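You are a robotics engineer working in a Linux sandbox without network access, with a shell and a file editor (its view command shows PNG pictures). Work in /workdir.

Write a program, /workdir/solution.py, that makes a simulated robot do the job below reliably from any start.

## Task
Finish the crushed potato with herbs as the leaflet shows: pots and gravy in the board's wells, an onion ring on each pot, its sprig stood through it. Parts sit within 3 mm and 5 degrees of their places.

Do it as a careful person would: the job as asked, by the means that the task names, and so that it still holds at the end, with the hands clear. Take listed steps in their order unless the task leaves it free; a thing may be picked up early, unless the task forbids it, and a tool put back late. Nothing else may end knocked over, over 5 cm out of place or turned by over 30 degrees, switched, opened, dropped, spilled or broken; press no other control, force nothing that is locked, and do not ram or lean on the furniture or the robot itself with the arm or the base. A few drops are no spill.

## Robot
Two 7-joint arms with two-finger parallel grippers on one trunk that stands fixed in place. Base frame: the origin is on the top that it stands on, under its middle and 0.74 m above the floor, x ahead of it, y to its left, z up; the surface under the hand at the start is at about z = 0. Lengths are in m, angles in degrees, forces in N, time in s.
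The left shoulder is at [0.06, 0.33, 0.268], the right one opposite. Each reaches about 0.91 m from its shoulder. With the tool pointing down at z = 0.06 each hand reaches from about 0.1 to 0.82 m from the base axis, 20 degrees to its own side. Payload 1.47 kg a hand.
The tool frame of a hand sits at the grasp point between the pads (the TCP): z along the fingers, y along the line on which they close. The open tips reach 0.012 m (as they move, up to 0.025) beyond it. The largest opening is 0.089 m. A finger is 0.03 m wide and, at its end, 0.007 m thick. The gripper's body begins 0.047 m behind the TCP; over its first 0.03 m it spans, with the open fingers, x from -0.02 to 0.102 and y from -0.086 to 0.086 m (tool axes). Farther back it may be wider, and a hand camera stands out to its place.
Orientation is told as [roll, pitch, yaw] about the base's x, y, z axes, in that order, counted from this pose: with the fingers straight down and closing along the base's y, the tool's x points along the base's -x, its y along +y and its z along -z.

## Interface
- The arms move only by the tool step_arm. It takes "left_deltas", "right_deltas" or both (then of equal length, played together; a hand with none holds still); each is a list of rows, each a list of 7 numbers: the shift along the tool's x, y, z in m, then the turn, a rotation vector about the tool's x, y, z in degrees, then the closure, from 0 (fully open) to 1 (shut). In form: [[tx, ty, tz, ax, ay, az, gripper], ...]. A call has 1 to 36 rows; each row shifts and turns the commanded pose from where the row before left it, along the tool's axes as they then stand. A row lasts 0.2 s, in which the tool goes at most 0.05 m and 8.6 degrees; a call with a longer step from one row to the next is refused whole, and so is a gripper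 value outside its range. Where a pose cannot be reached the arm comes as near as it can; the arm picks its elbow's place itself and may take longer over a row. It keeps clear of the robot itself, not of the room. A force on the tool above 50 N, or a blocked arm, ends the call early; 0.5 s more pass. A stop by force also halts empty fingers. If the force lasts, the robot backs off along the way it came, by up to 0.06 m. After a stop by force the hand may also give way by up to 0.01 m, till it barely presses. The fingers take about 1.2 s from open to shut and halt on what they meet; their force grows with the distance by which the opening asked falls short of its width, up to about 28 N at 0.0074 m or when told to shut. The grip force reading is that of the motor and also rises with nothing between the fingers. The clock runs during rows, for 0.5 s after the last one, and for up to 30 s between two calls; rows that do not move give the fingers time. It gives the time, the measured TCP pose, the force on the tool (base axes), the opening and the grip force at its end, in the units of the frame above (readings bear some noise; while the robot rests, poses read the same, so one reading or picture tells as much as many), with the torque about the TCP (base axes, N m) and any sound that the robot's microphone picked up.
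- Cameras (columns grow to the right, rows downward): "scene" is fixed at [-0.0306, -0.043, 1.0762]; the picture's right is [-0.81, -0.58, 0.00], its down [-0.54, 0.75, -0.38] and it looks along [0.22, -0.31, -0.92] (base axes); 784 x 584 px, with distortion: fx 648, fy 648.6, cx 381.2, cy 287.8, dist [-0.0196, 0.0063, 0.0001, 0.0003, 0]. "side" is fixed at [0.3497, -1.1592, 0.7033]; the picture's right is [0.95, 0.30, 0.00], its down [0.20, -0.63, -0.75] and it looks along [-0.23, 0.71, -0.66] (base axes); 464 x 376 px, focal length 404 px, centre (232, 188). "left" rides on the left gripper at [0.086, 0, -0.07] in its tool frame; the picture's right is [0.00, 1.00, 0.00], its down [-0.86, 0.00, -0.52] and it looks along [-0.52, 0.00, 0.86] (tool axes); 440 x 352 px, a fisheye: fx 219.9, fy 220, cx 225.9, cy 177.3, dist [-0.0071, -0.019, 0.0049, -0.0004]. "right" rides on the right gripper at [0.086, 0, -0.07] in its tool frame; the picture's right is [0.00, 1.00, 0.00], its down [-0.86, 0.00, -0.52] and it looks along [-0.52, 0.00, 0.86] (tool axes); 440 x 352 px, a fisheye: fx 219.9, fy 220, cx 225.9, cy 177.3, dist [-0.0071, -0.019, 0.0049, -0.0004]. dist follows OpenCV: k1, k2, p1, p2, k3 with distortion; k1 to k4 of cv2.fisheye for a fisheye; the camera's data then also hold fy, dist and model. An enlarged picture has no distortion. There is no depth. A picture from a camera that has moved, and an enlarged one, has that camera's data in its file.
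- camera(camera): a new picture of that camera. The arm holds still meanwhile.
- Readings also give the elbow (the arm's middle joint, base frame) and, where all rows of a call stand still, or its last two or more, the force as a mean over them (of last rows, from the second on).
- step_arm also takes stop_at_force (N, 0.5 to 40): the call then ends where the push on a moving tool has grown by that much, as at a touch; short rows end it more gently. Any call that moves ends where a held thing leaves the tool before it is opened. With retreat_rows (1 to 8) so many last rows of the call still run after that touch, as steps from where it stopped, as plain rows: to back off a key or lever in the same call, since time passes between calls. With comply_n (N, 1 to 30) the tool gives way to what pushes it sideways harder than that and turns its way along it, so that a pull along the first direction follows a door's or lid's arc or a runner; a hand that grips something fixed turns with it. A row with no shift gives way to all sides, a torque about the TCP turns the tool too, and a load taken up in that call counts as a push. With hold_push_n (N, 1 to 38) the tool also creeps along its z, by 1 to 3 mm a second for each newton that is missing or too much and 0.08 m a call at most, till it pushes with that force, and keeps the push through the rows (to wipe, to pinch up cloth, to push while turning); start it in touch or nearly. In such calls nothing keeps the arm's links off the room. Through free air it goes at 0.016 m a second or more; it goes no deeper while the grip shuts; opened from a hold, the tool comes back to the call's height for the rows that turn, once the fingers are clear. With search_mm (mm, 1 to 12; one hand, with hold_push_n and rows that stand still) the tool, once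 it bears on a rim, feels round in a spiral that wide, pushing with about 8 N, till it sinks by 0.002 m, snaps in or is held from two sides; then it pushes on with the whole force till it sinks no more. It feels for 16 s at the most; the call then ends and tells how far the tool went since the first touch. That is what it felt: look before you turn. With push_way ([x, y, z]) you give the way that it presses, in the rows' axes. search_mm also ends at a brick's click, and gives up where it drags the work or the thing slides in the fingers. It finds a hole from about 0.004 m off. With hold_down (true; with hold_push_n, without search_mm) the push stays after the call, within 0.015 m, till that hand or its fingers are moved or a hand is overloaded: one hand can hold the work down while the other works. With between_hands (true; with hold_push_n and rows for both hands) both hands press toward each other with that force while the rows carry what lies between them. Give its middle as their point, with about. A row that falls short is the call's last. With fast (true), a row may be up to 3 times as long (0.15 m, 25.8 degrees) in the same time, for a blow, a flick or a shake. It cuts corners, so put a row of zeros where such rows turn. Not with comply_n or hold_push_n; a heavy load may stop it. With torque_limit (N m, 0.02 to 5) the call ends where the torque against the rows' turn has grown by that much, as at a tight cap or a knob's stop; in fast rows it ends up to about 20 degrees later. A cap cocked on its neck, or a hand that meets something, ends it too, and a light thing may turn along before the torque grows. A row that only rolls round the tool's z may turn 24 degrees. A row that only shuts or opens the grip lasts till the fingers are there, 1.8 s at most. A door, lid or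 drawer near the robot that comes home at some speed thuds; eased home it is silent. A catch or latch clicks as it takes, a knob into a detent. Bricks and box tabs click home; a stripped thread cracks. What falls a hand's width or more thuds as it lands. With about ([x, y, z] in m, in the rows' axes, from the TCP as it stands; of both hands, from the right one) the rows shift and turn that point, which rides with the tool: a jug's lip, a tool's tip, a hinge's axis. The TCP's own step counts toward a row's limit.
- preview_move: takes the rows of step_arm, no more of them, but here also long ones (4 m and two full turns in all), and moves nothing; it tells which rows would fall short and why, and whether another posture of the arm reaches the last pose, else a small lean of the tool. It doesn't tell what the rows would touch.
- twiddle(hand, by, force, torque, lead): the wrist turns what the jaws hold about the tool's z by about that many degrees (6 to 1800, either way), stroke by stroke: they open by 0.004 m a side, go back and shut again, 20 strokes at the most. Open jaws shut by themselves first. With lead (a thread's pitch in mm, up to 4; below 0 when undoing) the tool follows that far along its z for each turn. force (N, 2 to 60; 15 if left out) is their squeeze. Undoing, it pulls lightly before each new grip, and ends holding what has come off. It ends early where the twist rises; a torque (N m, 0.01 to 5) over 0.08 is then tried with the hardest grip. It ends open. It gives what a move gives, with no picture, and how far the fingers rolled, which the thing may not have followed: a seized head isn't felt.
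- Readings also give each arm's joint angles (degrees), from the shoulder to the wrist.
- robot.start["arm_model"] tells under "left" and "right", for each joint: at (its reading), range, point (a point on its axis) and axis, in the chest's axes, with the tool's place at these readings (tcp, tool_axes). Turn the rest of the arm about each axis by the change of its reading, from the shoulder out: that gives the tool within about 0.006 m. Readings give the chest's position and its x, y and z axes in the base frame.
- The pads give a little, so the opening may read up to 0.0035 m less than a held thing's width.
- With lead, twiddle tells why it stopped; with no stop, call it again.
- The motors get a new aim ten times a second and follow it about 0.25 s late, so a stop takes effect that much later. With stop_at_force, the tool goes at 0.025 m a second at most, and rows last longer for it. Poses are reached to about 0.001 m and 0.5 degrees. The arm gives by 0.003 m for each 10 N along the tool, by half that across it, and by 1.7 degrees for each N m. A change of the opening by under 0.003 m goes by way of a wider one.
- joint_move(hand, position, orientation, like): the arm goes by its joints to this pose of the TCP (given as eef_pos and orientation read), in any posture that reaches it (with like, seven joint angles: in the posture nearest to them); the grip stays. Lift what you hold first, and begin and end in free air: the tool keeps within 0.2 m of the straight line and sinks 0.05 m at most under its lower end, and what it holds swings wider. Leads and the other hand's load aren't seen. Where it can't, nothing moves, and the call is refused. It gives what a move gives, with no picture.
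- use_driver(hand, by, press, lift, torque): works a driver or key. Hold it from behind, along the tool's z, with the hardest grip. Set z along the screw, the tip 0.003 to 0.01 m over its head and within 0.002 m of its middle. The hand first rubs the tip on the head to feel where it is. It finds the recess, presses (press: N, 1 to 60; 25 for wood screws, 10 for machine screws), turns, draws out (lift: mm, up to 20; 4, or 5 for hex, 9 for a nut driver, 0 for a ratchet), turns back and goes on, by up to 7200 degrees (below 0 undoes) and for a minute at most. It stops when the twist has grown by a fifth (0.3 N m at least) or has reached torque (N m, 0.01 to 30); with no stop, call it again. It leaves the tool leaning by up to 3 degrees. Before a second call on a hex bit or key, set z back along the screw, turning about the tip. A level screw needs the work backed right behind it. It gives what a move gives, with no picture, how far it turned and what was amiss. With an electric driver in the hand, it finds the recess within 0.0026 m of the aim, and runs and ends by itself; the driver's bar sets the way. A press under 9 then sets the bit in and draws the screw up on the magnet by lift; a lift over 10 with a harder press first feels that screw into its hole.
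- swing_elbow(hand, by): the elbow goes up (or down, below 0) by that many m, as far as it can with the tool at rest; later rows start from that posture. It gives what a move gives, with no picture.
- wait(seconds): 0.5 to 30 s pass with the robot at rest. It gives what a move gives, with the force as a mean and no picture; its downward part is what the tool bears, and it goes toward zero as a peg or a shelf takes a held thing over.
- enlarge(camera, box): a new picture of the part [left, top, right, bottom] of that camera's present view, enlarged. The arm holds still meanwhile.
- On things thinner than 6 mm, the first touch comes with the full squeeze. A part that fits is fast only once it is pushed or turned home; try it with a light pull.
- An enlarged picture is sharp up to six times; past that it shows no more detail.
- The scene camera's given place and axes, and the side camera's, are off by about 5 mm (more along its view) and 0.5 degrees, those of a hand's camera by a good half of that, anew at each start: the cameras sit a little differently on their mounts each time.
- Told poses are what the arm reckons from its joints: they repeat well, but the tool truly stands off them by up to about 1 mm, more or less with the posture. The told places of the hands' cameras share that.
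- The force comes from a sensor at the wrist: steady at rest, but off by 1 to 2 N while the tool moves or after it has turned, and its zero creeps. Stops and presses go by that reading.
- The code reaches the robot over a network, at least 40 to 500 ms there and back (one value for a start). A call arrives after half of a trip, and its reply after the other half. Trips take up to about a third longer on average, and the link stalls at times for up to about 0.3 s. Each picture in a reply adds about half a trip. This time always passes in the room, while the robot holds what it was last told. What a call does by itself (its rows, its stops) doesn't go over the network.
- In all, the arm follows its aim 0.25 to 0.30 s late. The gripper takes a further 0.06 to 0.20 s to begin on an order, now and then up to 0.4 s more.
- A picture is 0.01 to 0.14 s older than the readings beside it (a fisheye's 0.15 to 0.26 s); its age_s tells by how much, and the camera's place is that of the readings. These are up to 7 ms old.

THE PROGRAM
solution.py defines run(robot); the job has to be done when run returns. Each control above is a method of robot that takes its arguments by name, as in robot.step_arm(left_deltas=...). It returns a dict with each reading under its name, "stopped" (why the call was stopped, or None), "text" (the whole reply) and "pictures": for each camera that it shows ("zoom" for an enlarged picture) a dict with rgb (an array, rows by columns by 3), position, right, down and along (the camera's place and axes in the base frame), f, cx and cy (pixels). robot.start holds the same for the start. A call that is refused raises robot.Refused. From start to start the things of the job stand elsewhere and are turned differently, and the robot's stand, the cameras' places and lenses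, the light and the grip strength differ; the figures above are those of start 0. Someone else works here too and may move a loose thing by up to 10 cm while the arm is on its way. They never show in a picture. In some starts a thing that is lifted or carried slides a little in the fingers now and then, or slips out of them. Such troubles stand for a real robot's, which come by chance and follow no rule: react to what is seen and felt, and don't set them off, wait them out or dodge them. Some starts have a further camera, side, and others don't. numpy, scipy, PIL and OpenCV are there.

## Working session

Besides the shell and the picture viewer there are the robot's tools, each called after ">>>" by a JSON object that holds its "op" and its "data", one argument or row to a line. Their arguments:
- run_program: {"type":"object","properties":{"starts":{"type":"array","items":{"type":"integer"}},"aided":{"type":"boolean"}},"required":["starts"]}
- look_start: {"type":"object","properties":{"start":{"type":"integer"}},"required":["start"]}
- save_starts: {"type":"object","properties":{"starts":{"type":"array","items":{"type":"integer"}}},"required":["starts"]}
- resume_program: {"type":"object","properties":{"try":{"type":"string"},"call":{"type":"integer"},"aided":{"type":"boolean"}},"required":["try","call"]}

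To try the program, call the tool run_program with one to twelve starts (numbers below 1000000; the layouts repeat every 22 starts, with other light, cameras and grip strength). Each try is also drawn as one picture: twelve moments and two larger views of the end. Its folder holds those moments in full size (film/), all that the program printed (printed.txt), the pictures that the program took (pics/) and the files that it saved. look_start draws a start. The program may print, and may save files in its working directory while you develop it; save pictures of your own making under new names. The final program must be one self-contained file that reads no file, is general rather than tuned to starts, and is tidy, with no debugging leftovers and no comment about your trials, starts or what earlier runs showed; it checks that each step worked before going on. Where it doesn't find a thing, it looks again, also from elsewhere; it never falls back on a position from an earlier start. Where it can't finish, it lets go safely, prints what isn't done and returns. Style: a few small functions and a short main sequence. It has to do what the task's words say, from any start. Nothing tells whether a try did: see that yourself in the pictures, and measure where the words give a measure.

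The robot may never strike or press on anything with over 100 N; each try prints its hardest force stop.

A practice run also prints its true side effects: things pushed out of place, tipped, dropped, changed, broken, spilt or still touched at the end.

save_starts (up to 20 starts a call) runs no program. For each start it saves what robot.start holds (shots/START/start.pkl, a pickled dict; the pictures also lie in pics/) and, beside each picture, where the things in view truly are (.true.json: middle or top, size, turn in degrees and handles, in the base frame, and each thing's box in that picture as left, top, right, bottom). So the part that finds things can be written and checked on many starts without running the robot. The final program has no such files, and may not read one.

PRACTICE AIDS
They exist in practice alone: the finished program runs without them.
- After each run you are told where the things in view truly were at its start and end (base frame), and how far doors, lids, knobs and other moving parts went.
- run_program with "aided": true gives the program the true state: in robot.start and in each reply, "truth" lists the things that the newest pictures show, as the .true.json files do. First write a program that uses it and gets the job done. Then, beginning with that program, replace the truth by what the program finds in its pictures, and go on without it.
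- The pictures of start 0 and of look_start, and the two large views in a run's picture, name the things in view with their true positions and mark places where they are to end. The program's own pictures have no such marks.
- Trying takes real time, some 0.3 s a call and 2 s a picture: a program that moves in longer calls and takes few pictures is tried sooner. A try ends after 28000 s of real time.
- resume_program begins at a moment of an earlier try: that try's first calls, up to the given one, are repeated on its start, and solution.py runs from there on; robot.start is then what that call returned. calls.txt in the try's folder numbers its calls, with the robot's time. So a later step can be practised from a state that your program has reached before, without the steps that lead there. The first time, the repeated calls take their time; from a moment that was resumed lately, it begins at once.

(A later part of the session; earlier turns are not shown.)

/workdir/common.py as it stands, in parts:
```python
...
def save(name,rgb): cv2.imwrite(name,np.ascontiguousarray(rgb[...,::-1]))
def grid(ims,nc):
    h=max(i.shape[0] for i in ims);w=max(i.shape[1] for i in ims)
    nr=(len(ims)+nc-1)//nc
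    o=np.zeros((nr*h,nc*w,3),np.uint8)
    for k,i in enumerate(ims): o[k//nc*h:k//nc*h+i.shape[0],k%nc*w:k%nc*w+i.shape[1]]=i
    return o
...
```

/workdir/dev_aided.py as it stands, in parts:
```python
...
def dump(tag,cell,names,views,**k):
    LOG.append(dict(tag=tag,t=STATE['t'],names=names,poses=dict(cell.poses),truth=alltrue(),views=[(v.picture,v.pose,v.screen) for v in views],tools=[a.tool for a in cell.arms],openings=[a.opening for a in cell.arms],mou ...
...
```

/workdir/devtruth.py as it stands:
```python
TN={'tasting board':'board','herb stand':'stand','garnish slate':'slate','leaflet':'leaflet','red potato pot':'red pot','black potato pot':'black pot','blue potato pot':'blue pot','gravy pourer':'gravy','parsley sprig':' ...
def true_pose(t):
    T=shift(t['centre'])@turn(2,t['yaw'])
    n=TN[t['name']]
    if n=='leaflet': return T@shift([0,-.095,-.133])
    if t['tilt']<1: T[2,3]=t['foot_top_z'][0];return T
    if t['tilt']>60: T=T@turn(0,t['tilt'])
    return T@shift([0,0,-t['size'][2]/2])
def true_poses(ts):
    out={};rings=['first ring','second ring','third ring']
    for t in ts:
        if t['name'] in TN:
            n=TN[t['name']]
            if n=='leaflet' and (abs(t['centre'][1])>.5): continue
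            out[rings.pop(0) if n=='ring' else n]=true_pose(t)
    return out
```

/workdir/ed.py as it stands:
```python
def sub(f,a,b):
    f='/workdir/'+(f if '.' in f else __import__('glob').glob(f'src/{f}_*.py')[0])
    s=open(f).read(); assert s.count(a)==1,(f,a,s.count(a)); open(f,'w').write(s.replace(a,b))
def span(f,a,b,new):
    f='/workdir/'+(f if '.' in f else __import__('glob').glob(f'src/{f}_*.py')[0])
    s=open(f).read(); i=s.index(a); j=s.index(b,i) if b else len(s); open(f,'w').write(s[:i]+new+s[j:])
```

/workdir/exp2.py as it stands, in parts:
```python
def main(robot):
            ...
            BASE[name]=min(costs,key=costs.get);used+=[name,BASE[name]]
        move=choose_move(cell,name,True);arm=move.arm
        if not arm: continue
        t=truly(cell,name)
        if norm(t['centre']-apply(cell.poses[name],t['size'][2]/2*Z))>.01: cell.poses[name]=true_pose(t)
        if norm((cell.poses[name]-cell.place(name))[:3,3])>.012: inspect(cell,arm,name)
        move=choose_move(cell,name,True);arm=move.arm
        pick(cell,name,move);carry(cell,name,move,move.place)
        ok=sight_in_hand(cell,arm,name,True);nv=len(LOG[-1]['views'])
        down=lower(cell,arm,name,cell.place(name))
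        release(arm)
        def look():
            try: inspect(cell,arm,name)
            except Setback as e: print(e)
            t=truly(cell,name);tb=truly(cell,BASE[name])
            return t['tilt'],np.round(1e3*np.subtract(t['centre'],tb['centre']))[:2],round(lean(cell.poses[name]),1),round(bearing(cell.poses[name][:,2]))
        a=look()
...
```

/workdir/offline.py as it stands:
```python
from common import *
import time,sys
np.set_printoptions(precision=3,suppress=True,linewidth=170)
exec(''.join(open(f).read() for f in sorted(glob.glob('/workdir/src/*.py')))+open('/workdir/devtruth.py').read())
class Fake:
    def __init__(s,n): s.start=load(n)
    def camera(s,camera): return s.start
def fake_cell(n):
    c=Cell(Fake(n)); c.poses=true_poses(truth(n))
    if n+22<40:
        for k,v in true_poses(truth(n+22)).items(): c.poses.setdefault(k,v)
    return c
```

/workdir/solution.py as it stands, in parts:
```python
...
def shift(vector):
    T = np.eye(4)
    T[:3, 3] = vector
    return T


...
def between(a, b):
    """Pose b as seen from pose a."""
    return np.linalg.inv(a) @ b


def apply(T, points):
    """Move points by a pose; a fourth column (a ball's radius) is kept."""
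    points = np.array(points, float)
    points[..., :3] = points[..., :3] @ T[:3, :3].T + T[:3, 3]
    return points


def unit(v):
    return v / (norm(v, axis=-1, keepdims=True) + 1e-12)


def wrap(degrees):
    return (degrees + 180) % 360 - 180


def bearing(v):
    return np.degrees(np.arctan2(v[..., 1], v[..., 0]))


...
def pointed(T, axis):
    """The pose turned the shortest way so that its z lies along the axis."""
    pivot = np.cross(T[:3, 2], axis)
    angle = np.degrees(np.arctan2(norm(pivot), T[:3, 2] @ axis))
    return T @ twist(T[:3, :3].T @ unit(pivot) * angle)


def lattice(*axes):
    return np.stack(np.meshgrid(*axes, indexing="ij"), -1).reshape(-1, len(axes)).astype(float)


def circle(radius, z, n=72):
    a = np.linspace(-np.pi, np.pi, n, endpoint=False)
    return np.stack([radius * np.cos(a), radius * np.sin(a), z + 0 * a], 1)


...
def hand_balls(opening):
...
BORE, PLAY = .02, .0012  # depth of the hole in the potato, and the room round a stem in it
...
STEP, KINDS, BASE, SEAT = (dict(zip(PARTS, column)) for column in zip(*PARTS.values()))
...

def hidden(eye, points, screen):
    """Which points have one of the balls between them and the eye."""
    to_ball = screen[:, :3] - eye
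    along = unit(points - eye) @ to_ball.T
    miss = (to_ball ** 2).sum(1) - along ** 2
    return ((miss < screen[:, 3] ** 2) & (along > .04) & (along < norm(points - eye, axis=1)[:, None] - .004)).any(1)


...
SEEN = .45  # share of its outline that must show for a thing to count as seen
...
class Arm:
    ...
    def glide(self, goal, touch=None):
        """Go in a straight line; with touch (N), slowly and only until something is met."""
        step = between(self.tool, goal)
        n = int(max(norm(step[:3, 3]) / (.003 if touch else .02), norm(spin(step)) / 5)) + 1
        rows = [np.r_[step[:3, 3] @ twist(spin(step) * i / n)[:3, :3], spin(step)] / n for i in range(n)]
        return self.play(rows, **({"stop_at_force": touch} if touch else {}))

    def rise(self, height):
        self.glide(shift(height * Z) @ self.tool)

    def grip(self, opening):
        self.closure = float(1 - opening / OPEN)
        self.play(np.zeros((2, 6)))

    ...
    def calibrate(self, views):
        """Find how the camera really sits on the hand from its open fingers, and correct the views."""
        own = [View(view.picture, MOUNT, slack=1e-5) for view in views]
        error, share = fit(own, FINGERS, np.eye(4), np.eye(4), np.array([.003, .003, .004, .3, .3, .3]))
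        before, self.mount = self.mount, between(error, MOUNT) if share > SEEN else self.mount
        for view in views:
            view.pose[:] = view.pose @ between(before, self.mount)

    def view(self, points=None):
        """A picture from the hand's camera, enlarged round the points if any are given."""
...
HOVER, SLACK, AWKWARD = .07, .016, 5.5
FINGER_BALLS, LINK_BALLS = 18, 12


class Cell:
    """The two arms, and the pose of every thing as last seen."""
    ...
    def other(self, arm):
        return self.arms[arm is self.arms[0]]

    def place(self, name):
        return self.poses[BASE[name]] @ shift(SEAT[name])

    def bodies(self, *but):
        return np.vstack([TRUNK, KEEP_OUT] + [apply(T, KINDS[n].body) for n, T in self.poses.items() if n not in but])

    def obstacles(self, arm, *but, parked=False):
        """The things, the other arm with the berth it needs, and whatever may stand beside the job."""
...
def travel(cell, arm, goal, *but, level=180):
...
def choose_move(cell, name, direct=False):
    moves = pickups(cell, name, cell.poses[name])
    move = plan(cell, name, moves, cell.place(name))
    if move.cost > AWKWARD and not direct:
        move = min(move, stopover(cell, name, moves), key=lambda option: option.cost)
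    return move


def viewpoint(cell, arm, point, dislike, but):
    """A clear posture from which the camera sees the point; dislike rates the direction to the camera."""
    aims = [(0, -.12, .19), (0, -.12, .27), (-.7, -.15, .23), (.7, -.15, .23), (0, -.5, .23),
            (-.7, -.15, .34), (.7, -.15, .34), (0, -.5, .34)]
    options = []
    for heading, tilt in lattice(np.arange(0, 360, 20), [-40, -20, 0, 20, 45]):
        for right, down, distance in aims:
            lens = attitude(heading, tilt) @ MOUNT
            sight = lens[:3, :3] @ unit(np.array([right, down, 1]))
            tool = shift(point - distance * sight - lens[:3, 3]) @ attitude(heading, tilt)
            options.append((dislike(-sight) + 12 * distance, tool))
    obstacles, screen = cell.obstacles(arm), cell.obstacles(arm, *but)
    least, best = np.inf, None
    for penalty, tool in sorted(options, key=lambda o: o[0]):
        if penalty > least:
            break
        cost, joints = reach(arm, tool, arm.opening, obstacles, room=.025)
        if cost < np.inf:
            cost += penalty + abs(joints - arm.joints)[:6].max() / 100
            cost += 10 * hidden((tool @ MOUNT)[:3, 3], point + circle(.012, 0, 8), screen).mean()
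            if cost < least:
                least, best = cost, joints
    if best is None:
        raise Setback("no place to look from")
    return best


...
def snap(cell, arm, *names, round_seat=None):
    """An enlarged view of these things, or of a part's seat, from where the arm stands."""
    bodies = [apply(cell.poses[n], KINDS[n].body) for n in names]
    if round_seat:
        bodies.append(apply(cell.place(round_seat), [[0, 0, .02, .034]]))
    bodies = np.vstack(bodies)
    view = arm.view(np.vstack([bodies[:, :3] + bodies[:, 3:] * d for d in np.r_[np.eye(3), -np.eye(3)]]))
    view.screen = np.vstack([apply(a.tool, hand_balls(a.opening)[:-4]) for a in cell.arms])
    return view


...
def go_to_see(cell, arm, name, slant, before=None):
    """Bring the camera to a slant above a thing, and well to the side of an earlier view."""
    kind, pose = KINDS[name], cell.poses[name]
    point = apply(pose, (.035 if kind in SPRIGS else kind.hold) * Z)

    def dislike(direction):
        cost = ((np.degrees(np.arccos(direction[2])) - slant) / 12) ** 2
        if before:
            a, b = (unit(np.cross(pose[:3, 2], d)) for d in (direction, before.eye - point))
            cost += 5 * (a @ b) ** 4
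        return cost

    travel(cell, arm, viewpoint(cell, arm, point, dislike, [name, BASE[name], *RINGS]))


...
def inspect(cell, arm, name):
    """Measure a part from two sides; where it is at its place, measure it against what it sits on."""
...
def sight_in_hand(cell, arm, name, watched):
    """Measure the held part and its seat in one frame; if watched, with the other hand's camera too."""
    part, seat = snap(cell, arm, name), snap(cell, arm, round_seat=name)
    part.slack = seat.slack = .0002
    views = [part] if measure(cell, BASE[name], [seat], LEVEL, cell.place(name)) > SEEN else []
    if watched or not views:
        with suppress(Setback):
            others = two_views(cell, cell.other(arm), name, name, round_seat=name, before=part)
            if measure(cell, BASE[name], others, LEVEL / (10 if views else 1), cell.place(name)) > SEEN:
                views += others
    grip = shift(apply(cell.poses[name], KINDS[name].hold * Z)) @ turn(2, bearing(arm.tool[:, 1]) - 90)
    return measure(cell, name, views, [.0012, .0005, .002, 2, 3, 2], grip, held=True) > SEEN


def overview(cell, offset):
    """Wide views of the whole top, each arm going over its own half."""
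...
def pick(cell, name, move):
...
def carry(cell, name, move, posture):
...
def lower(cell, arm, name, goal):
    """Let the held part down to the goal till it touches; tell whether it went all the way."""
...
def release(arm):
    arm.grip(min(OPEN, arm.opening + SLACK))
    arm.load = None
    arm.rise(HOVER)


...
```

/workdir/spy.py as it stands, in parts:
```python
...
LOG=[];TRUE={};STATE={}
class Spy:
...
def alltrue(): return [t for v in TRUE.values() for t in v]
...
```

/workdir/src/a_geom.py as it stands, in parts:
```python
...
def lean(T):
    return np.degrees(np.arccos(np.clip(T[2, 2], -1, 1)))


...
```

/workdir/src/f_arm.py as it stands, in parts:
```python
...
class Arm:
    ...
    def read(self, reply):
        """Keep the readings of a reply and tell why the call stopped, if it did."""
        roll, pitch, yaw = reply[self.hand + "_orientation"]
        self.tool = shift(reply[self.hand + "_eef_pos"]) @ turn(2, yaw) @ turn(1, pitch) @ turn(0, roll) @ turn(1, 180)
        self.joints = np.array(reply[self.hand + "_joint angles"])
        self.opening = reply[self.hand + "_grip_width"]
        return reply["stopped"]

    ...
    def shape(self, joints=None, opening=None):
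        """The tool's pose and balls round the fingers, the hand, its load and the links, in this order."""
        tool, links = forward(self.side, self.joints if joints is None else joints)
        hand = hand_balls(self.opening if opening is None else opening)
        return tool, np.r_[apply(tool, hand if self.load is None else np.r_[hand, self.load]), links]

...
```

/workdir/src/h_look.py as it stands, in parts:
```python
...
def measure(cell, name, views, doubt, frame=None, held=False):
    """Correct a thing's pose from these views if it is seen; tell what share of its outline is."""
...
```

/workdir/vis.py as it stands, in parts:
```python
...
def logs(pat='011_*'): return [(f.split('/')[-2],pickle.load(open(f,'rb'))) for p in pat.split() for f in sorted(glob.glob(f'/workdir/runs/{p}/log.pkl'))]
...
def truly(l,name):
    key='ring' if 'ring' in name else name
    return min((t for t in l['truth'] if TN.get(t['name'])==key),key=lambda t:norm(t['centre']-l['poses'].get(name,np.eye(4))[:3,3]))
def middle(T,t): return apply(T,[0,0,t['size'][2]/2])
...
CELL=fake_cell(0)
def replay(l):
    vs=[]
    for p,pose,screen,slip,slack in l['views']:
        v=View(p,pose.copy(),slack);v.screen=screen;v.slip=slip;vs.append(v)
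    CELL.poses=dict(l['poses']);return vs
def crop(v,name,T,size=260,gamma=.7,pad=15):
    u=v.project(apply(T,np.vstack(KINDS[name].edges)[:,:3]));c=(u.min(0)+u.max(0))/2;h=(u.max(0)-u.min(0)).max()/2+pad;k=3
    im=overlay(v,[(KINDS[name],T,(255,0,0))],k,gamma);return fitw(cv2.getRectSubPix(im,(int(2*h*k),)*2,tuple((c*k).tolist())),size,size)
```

```bash
cd /workdir && cat > t.py <<'E'
exec(open('vis.py').read())
ims=[]
for n,L in logs('018_start17 018_start7'):
    for l in L:
        if l['tag']=='sight_in_hand' and l['name'] in ('parsley',):
            vs=replay(l);name=l['name']
            t=truly(l,name)
            T=l['after']
            vs2=replay(l);CELL.poses[name]=T
            d,fr,h=l['args']
            q=measure(CELL,name,vs2,[.002,.002,.002,5,5,.1],fr,True);T2=CELL.poses[name]
            print(n,name,len(vs),'true',t['tilt'],'fit %.1f %.2f'%(lean(T),l['share']),'refit %.1f %.2f'%(lean(T2),q),(1e3*(middle(T2,t)-t['centre'])).round(1),[v.picture['rgb'].shape[:2] for v in vs])
            ims+=[crop(v,name,T2,280,pad=25) for v in vs2][-3:]
save('o.png',grid(ims,6))
E
OMP_NUM_THREADS=1 python t.py
```

```text
018_start17 parsley 3 true 0 fit 1.4 0.83 refit 1.2 0.82 [-0.   0.2 -0.2] [(440, 440), (440, 440), (440, 440)]
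018_start17 parsley 3 true 1 fit 1.3 0.71 refit 1.6 0.69 [-0.6  0.3  1.2] [(440, 440), (440, 440), (440, 440)]
018_start17 parsley 3 true 6 fit 3.1 0.69 refit 3.6 0.72 [-1.3  0.5  1.3] [(440, 440), (440, 440), (440, 440)]
018_start7 parsley 3 true 2 fit 2.8 0.69 refit 2.4 0.68 [-1.3 -0.6  0.5] [(440, 440), (440, 440), (440, 440)]
018_start7 parsley 3 true 3 fit 1.1 0.67 refit 1.1 0.66 [-0.  -1.6  1.6] [(440, 440), (440, 440), (440, 440)]
```

View /workdir/o.png

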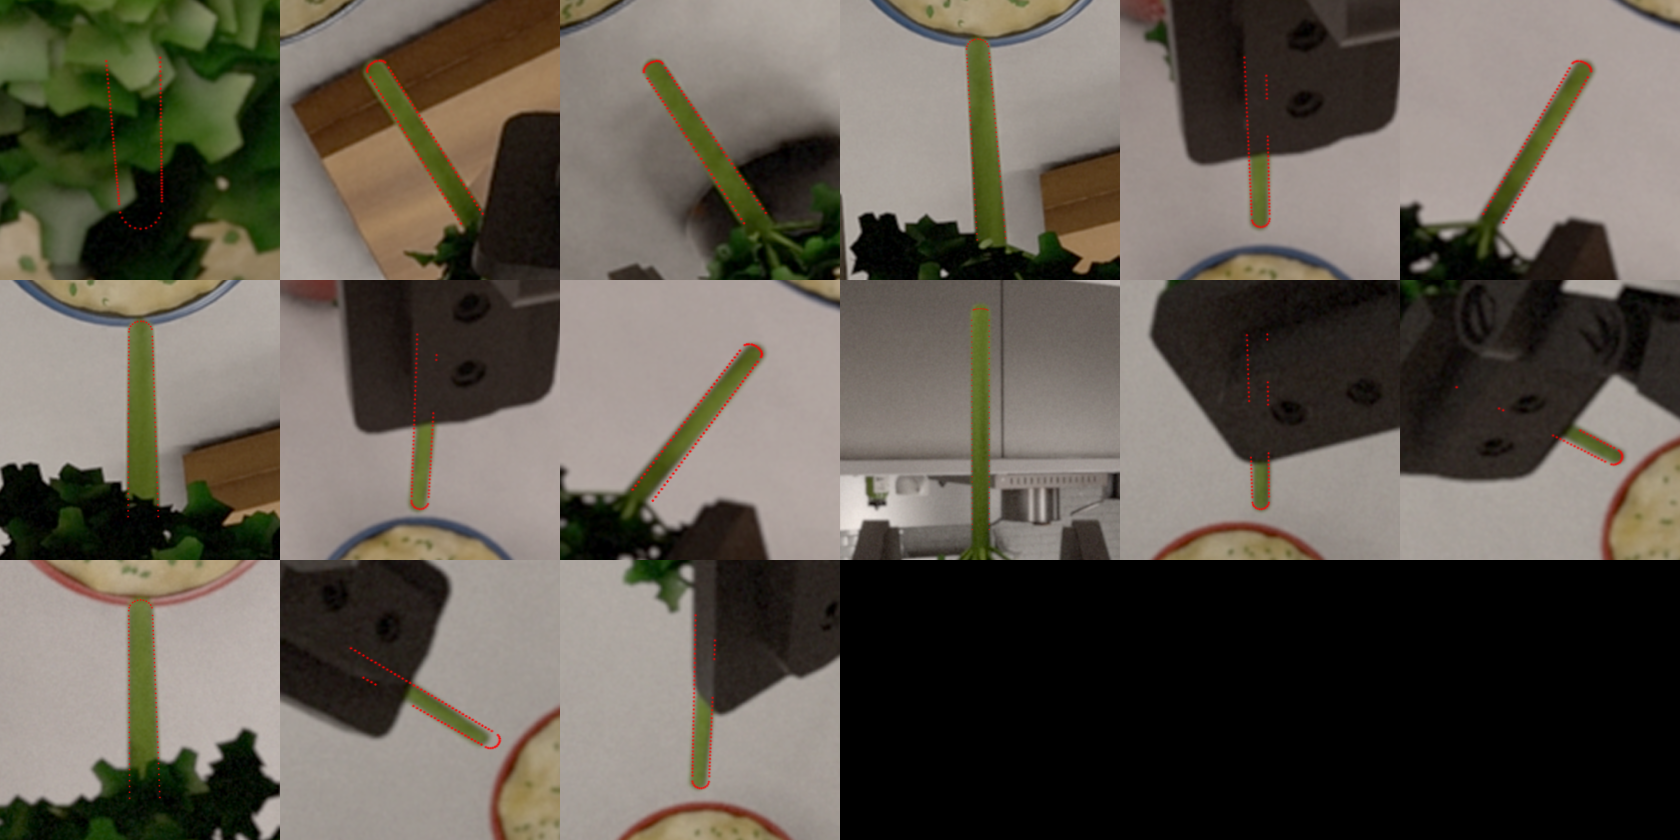

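```bash
cd /workdir && cat > exp3.py <<'E'
def main(robot):
    cell=Cell(robot)
    for arm in cell.arms: arm.rise(max(0,.35-arm.tool[2,3]))
    views=overview(cell,0)
    for arm in cell.arms: arm.calibrate([v for a,v in views if a is arm])
    cell.poses=true_poses(alltrue());used=[]
    for name in ['parsley','rosemary','basil']:
      try:
        costs={}
        for b in {'red pot','black pot','blue pot'}-set(used): BASE[name]=b;costs[b]=choose_move(cell,name,True).cost
        BASE[name]=min(costs,key=costs.get);used+=[name,BASE[name]]
        move=choose_move(cell,name,True);arm=move.arm
        if not arm: continue
        inspect(cell,arm,name)
        move=choose_move(cell,name,True);arm=move.arm
        pick(cell,name,move);carry(cell,name,move,move.place)
        w=cell.other(arm);point=apply(cell.poses[name],.022*Z);hb=apply(arm.tool,hand_balls(arm.opening))
        stem=apply(cell.poses[name],lattice([0],[0],np.linspace(0,.04,9)))
        travel(cell,w,viewpoint(cell,w,point,lambda d:((np.degrees(np.arccos(d[2]))-70)/15)**2+8*hidden(point+.2*d,stem,hb+[0,0,0,.003]).mean()+4*(d@arm.tool[:3,0])**2,[name,BASE[name]]))
        w0=arm.opening
        for o in (0,w0-.002,w0+.0003,0):
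            arm.grip(o);out=[];P=cell.poses[name]
            for dt in (0,2,10,10):
                if dt: robot.wait(seconds=dt)
                v=w.view(stem);v.screen=hb;u=arm.view(stem);u.screen=hb[:-4];cell.poses[name]=P
                q=measure(cell,name,[u,v],[.002,.002,.002,5,5,.1],None,True);T=cell.poses[name]
                out.append('%d %s %.1f|'%(truly(cell,name)['tilt'],np.degrees(T[:2,2]).round(1),q))
            r=robot.wait(seconds=.5)
            print(name,'%.4f %.4f'%(o,arm.opening),r[arm.hand+'_grip_force'],*out)
        sight_in_hand(cell,arm,name,True)
        lower(cell,arm,name,cell.place(name));release(arm)
      except Setback as e:
        print('setback',name,e);release(arm);cell.poses=true_poses(alltrue())
def run(robot):
    try: main(Spy(robot))
    except Exception: print(traceback.format_exc())
    pickle.dump(LOG,open('log.pkl','wb'));print(' '*3000)
E
cat src/*.py devtruth.py spy.py exp3.py > solution.py && OMP_NUM_THREADS=1 python -c "import solution; print('ok')"
```

```text
ok
```

>>> {"op": "run_program", "data": {
  "starts": [17,3,11],
  "aided": true
}}

```text
start 17: the program ran to its end; ended at 661 s after 283 calls; force stops 0; side effects: none; picture: runs/022_start17/film.png
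truly, at the start (base frame, m): tasting board middle [0.215, 0.038, 0.015], turned -88.0 degrees; red potato pot middle [0.42, 0.361, 0.023], turned 16.0 degrees; onion ring middle [0.408, -0.336, 0.006], turned 130.0 degrees; parsley sprig middle [0.274, -0.479, 0.017], turned 13.0 degrees; black potato pot middle [0.359, 0.018, 0.023], turned 68.0 degrees; onion ring middle [0.207, -0.458, 0.006], turned -76.0 degrees; purple basil sprig middle [0.208, -0.216, 0.022], turned -140.0 degrees; blue potato pot middle [0.362, 0.208, 0.023], turned -152.0 degrees; onion ring middle [0.069, -0.195, 0.006], turned -12.0 degrees; rosemary sprig middle [0.307, -0.215, 0.058], turned -94.0 degrees; gravy pourer middle [0.17, 0.311, 0.03], turned 113.0 degrees; herb stand middle [0.302, -0.272, 0.014], turned -94.0 degrees; leaflet middle [0.533, -0.027, 0.133], turned -94.0 degrees; garnish slate middle [0.204, -0.281, 0.003], turned -86.0 degrees
truly, at the end (base frame, m): tasting board middle [0.215, 0.038, 0.015], turned -88.0 degrees; red potato pot middle [0.42, 0.36, 0.023], turned 16.0 degrees; onion ring middle [0.408, -0.336, 0.006], turned 130.0 degrees; parsley sprig middle [0.363, 0.205, 0.061], turned 166.0 degrees; black potato pot middle [0.359, 0.017, 0.023], turned 68.0 degrees; onion ring middle [0.207, -0.458, 0.006], turned -76.0 degrees; purple basil sprig middle [0.356, 0.019, 0.063], turned 158.0 degrees; blue potato pot middle [0.362, 0.208, 0.023], turned -152.0 degrees; onion ring middle [0.069, -0.195, 0.006], turned -12.0 degrees; rosemary sprig middle [0.421, 0.365, 0.071], turned -34.0 degrees; gravy pourer middle [0.17, 0.311, 0.03], turned 113.0 degrees; leaflet middle [0.533, -0.027, 0.133], turned -94.0 degrees; herb stand middle [0.302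, -0.273, 0.014], turned -94.0 degrees; garnish slate middle [0.204, -0.281, 0.003], turned -86.0 degrees

start 3: the program ran to its end; ended at 503 s after 220 calls; force stops 0; side effects: none; picture: runs/022_start3/film.png
truly, at the start (base frame, m): tasting board middle [0.257, 0.05, 0.015], turned -88.0 degrees; red potato pot middle [0.21, 0.385, 0.023], turned 19.0 degrees; onion ring middle [0.168, -0.311, 0.011], turned -63.0 degrees; parsley sprig middle [0.461, -0.103, 0.017], turned -176.0 degrees; black potato pot middle [0.403, 0.166, 0.023], turned -97.0 degrees; onion ring middle [0.389, -0.033, 0.006], turned 86.0 degrees; purple basil sprig middle [0.116, -0.183, 0.016], turned -149.0 degrees; blue potato pot middle [0.408, 0.041, 0.023], turned 63.0 degrees; onion ring middle [0.451, -0.404, 0.006], turned 166.0 degrees; rosemary sprig middle [0.358, -0.193, 0.058], turned -90.0 degrees; gravy pourer middle [0.302, 0.368, 0.03], turned -47.0 degrees; leaflet middle [0.577, 0.17, 0.133], turned -88.0 degrees; herb stand middle [0.357, -0.25, 0.014], turned -90.0 degrees; garnish slate middle [0.225, -0.258, 0.003], turned -105.0 degrees
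truly, at the end (base frame, m): tasting board middle [0.257, 0.05, 0.015], turned -88.0 degrees; red potato pot middle [0.21, 0.385, 0.023], turned 19.0 degrees; onion ring middle [0.168, -0.311, 0.011], turned -63.0 degrees; parsley sprig middle [0.19, 0.346, 0.033], turned 159.0 degrees; black potato pot middle [0.403, 0.164, 0.023], turned -97.0 degrees; onion ring middle [0.389, -0.033, 0.006], turned 86.0 degrees; purple basil sprig middle [0.402, 0.16, 0.063], turned -50.0 degrees; blue potato pot middle [0.408, 0.042, 0.023], turned 63.0 degrees; onion ring middle [0.451, -0.404, 0.006], turned 166.0 degrees; rosemary sprig middle [0.409, 0.038, 0.071], turned -72.0 degrees; gravy pourer middle [0.302, 0.368, 0.03], turned -47.0 degrees; leaflet middle [0.577, 0.17, 0.133], turned -88.0 degrees; herb stand middle [0.357, -0.25, 0.014], turned -90.0 degrees; garnish slate middle [0.225, -0.258, 0.003], turned -105.0 degrees

start 11: the program ran to its end; ended at 648 s after 288 calls; force stops 0; side effects: none; picture: runs/022_start11/film.png
truly, at the start (base frame, m): tasting board middle [0.282, 0.17, 0.015], turned -90.0 degrees; red potato pot middle [0.295, 0.421, 0.023], turned -40.0 degrees; onion ring middle [0.395, -0.331, 0.006], turned 61.0 degrees; parsley sprig middle [0.407, 0.031, 0.017], turned 151.0 degrees; black potato pot middle [0.165, 0.286, 0.023], turned -1.0 degrees; onion ring middle [0.108, -0.113, 0.006], turned -170.0 degrees; purple basil sprig middle [0.504, -0.132, 0.016], turned 24.0 degrees; blue potato pot middle [0.111, 0.204, 0.023], turned 57.0 degrees; onion ring middle [0.245, -0.185, 0.012], turned 91.0 degrees; rosemary sprig middle [0.36, -0.12, 0.058], turned -98.0 degrees; gravy pourer middle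 [0.401, 0.3, 0.03], turned 99.0 degrees; leaflet middle [0.591, 0.227, 0.133], turned -80.0 degrees; herb stand middle [0.352, -0.176, 0.014], turned -97.0 degrees
truly, at the end (base frame, m): tasting board middle [0.282, 0.17, 0.015], turned -90.0 degrees; red potato pot middle [0.295, 0.421, 0.023], turned -40.0 degrees; onion ring middle [0.395, -0.331, 0.006], turned 61.0 degrees; parsley sprig middle [0.294, 0.418, 0.061], turned 169.0 degrees; black potato pot middle [0.165, 0.286, 0.023], turned -1.0 degrees; onion ring middle [0.108, -0.113, 0.006], turned -170.0 degrees; purple basil sprig middle [0.168, 0.289, 0.063], turned -93.0 degrees; blue potato pot middle [0.111, 0.204, 0.023], turned 57.0 degrees; onion ring middle [0.245, -0.185, 0.012], turned 91.0 degrees; rosemary sprig middle [0.11, 0.199, 0.071], turned -113.0 degrees; gravy pourer middle [0.401, 0.3, 0.03], turned 99.0 degrees; leaflet middle [0.591, 0.227, 0.133], turned -80.0 degrees
```

```bash
cd /workdir && for d in runs/022_*; do echo == $d; cat $d/printed.txt | sed 's/  *$//' | cut -c1-200; done
```

```text
== runs/022_start11
parsley 0.0000 0.0349 28.2 0 [0.6 0.1] 1.0| 0 [0.7 0.1] 1.0| 0 [0.6 0.1] 1.0| 0 [0.6 0.1] 1.0|
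parsley 0.0329 0.0328 0.1 7 [0.6 0.1] 0.2| 7 [0.6 0.1] 0.2| 7 [0.6 0.1] 0.2| 7 [0.6 0.1] 0.2|
parsley 0.0352 0.0349 0.0 7 [0.6 0.1] 0.2| 7 [0.6 0.1] 0.1| 7 [0.6 0.1] 0.2| 7 [0.6 0.1] 0.2|
parsley 0.0000 0.0000 22.6 7 [0.6 0.1] 0.2| 7 [0.6 0.1] 0.2| 7 [0.6 0.1] 0.2| 7 [0.6 0.1] 0.2|
setback parsley it slipped out of the fingers
rosemary 0.0000 0.0228 27.6 1 [ 1.3 -0.7] 0.9| 1 [ 1.3 -0.7] 0.9| 1 [ 1.2 -0.7] 0.9| 1 [ 1.2 -0.6] 0.9|
rosemary 0.0208 0.0228 5.5 1 [ 1.3 -0.7] 0.9| 1 [ 1.4 -0.8] 0.9| 1 [ 1.4 -0.8] 0.9| 1 [ 1.3 -0.7] 0.9|
rosemary 0.0231 0.0228 0.1 3 [ 1.3 -0.7] 0.4| 3 [ 1.3 -0.7] 0.3| 3 [ 1.3 -0.7] 0.4| 3 [ 1.3 -0.7] 0.3|
rosemary 0.0000 0.0000 22.8 3 [ 1.3 -0.7] 0.4| 3 [ 1.3 -0.7] 0.3| 3 [ 1.3 -0.7] 0.4| 3 [ 1.3 -0.7] 0.4|
setback rosemary it slipped out of the fingers
basil 0.0000 0.0332 27.8 1 [ 0.2 -0.6] 1.0| 1 [ 0.1 -0.6] 1.0| 1 [ 0.1 -0.6] 1.0| 1 [ 0.1 -0.6] 1.0|
basil 0.0312 0.0308 0.0 4 [ 0.1 -0.6] 0.3| 4 [ 0.1 -0.6] 0.3| 4 [ 0.1 -0.6] 0.3| 4 [ 0.1 -0.6] 0.3|
basil 0.0335 0.0332 0.0 4 [ 0.1 -0.6] 0.3| 4 [ 0.1 -0.6] 0.3| 4 [ 0.1 -0.6] 0.3| 4 [ 0.1 -0.6] 0.3|
basil 0.0000 0.0000 20.4 4 [ 0.1 -0.6] 0.2| 4 [ 0.1 -0.6] 0.3| 4 [ 0.1 -0.6] 0.3| 4 [ 0.1 -0.6] 0.3|
setback basil it slipped out of the fingers

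== runs/022_start17
parsley 0.0000 0.0348 27.4 0 [-0.5  0. ] 0.9| 0 [-0.5  0. ] 0.9| 0 [-0.4  0. ] 0.9| 0 [-0.4  0. ] 0.9|
parsley 0.0328 0.0348 4.7 0 [-0.6 -0.1] 0.9| 0 [-0.6 -0.1] 0.8| 0 [-0.6 -0.1] 0.8| 0 [-0.6 -0.1] 0.9|
parsley 0.0351 0.0352 0.1 7 [-0.6 -0.1] 0.1| 7 [-0.6 -0.1] 0.2| 7 [-0.6 -0.1] 0.2| 7 [-0.6 -0.1] 0.2|
parsley 0.0000 0.0000 22.2 7 [-0.6 -0.1] 0.2| 7 [-0.6 -0.1] 0.2| 7 [-0.6 -0.1] 0.2| 7 [-0.6 -0.1] 0.2|
setback parsley it slipped out of the fingers
rosemary 0.0000 0.0224 27.8 1 [ 0.8 -0.4] 0.8| 1 [0.6 0.5] 0.8| 1 [0.7 0.1] 0.8| 1 [0.7 0.1] 0.8|
rosemary 0.0204 0.0224 5.3 1 [ 0.8 -0.2] 0.8| 1 [0.5 1. ] 0.8| 1 [ 0.8 -0.4] 0.8| 1 [0.5 0.9] 0.8|
rosemary 0.0227 0.0224 0.1 7 [0.5 0.9] 0.3| 7 [0.5 0.9] 0.3| 7 [0.5 0.9] 0.3| 7 [0.5 0.9] 0.3|
rosemary 0.0000 0.0000 20.1 7 [0.5 0.9] 0.3| 7 [0.5 0.9] 0.3| 7 [0.5 0.9] 0.3| 7 [0.5 0.9] 0.3|
setback rosemary it slipped out of the fingers
basil 0.0000 0.0332 28.3 1 [-0.  0.] 0.9| 1 [-0.1 -0. ] 1.0| 1 [-0. -0.] 1.0| 1 [-0.1  0. ] 0.9|
basil 0.0312 0.0316 0.0 7 [-0.1  0. ] 0.2| 7 [-0.1  0. ] 0.2| 7 [-0.1  0. ] 0.2| 7 [-0.1  0. ] 0.2|
basil 0.0335 0.0336 0.0 7 [-0.1  0. ] 0.2| 7 [-0.1  0. ] 0.2| 7 [-0.1  0. ] 0.2| 7 [-0.1  0. ] 0.2|
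basil 0.0000 0.0000 22.9 7 [-0.1  0. ] 0.3| 7 [-0.1  0. ] 0.2| 7 [-0.1  0. ] 0.3| 7 [-0.1  0. ] 0.2|
setback basil it slipped out of the fingers

== runs/022_start3
setback parsley no place to look from
rosemary 0.0000 0.0220 28.0 1 [ 0.9 -0.5] 0.9| 1 [ 0.9 -0.6] 0.9| 0 [ 0.7 -0.2] 0.8| 0 [0.5 0. ] 0.8|
rosemary 0.0200 0.0220 4.7 0 [ 0.5 -0.1] 0.8| 0 [ 0.6 -0.1] 0.8| 0 [ 0.6 -0.1] 0.8| 0 [0.5 0.1] 0.8|
rosemary 0.0223 0.0224 0.0 7 [0.5 0.1] 0.3| 7 [0.5 0.1] 0.4| 7 [0.5 0.1] 0.3| 7 [0.5 0.1] 0.3|
rosemary 0.0000 0.0000 20.8 7 [0.5 0.1] 0.3| 7 [0.5 0.1] 0.3| 7 [0.5 0.1] 0.3| 7 [0.5 0.1] 0.3|
setback rosemary it slipped out of the fingers
basil 0.0000 0.0333 27.7 1 [-0.9  0.2] 1.0| 1 [-0.9  0.1] 1.0| 1 [-0.8  0.1] 1.0| 1 [-0.8  0.1] 1.0|
basil 0.0313 0.0308 0.0 7 [-0.8  0.1] 0.2| 7 [-0.8  0.1] 0.2| 7 [-0.8  0.1] 0.2| 7 [-0.8  0.1] 0.2|
basil 0.0336 0.0340 0.1 7 [-0.8  0.1] 0.2| 7 [-0.8  0.1] 0.2| 7 [-0.8  0.1] 0.2| 7 [-0.8  0.1] 0.2|
basil 0.0000 0.0000 22.5 7 [-0.8  0.1] 0.2| 7 [-0.8  0.1] 0.2| 7 [-0.8  0.1] 0.2| 7 [-0.8  0.1] 0.2|
setback basil it slipped out of the fingers
```

```bash
cd /workdir && python - <<'E'
from ed import *
sub('g','''def viewpoint(cell, arm, point, dislike, but):
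    """A clear posture from which the camera sees the point; dislike rates the direction to the camera."""
''','''def viewpoint(cell, arm, points, dislike, but):
    """A clear posture from which the camera sees the points; dislike rates the direction to the camera."""
''')
sub('g','shift(point - distance * sight','shift(points.mean(0) - distance * sight')
sub('g','cell.obstacles(arm), cell.obstacles(arm, *but)','cell.obstacles(arm), np.r_[cell.bodies(*but), cell.other(arm).shape()[1] + FRINGE]')
sub('g','point + circle(.012, 0, 8), screen','points, screen')
sub('g','FINGER_BALLS, LINK_BALLS = 18, 12\n','FINGER_BALLS, LINK_BALLS = 18, 12\nFRINGE = [0, 0, 0, .003]  # closes the gaps between a hand\'s balls to sight\n')
sub('h','hand_balls(a.opening)[:-4])','hand_balls(a.opening)[:-4] + FRINGE)')
sub('h','''    point = apply(pose, (.035 if kind in SPRIGS else kind.hold) * Z)
''','''    points = apply(pose, kind.body[3:8, :3] if kind in SPRIGS else circle(.012, kind.hold, 8))
''')
sub('h','before.eye - point))','before.eye - points.mean(0)))')
sub('h','viewpoint(cell, arm, point, dislike','viewpoint(cell, arm, points, dislike')
sub('h','''    return measure(cell, name, views, [.0012, .0005, .002, 2, 3, 2], grip, held=True) > SEEN
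''','''    return measure(cell, name, views, [.0015, .0005, .002, 2, 4, 2], grip, held=True) > SEEN
''')
E
cat > exp3.py <<'E'
def main(robot):
    cell=Cell(robot)
    for arm in cell.arms: arm.rise(max(0,.35-arm.tool[2,3]))
    views=overview(cell,0)
    for arm in cell.arms: arm.calibrate([v for a,v in views if a is arm])
    cell.poses=true_poses(alltrue());used=[];rng=np.random.default_rng(int(1e4*robot.start['left_eef_pos'][0]));k=rng.integers(9)
    pots=sorted(['red pot','black pot','blue pot'],key=lambda b:abs(cell.poses[b][1,3]))
    for name,b in zip(['rosemary',['parsley','basil'][k%2]],pots):
      try:
        BASE[name]=b
        for j in range(7):
            move=choose_move(cell,name,True);arm=move.arm
            if not arm: break
            if j==0: inspect(cell,arm,name);move=choose_move(cell,name,True);arm=move.arm
            pick(cell,name,move);carry(cell,name,move,move.place)
            ok=sight_in_hand(cell,arm,name,True);nv=len(LOG[-1]['views']);q=LOG[-1]['share']
            down=lower(cell,arm,name,cell.place(name));P=cell.poses[name];G=between(P,arm.tool);tip=cell.place(name)[:3,3];tip[2]=P[2,3]
            k+=1;h=[.001,0,-.001][k%3];th=[2,3][k//3%2];ax=rng.integers(2)
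            way=unit(arm.tool[:3,1]*[1,1,0])*rng.choice([-1,1]);way=way if ax else np.cross(Z,way)
            T=pointed(shift(-P[:3,3])@P,unit(Z+np.radians(th)*way))@G;end=PLAY-BORE*np.radians(th)
            for s,z in [(-PLAY-.0015,.0015),(end-.0005,.0012),(end+.0005,h)]: arm.glide(shift(tip+s*way+z*Z)@T)
            E=arm.tool@np.linalg.inv(G);f=robot.camera(camera=arm.hand);t0=truly(cell,name)['tilt'];r=robot.wait(seconds=.5)
            release(arm);arm.view()
            t=truly(cell,name);tb=truly(cell,b);off=np.subtract(t['centre'],tb['centre'])*[1,1,0]
            print(name[:3],'h',h*1e3,'th',th,'xy'[ax],nv,'%.2f'%q,int(down),'E %.1f %.1f %.1f'%(1e3*((E[:3,3]-tip)@way-end),1e3*(E[2,3]-tip[2]),lean(E)),'F',r[arm.hand+'_wrist_force'][2],'tilt',t0,'->',t['tilt'],'dir %.0f'%wrap(bearing(off)-bearing(way)))
            cell.poses[name]=pointed(shift(cell.place(name)[:3,3]+.01*Z),unit(Z+np.radians(t['tilt'])*unit(off)))@shift(-.01*Z)
      except Setback as e:
        print('setback',name,e);release(arm);cell.poses=true_poses(alltrue())
def recheck(*a): pass
def run(robot):
    try: main(Spy(robot))
    except Exception: print(traceback.format_exc())
    pickle.dump(LOG,open('log.pkl','wb'));print(' '*3000)
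E
cat src/*.py devtruth.py spy.py exp3.py > solution.py && OMP_NUM_THREADS=1 python -c "import solution; print('ok')"
```

```text
ok
```

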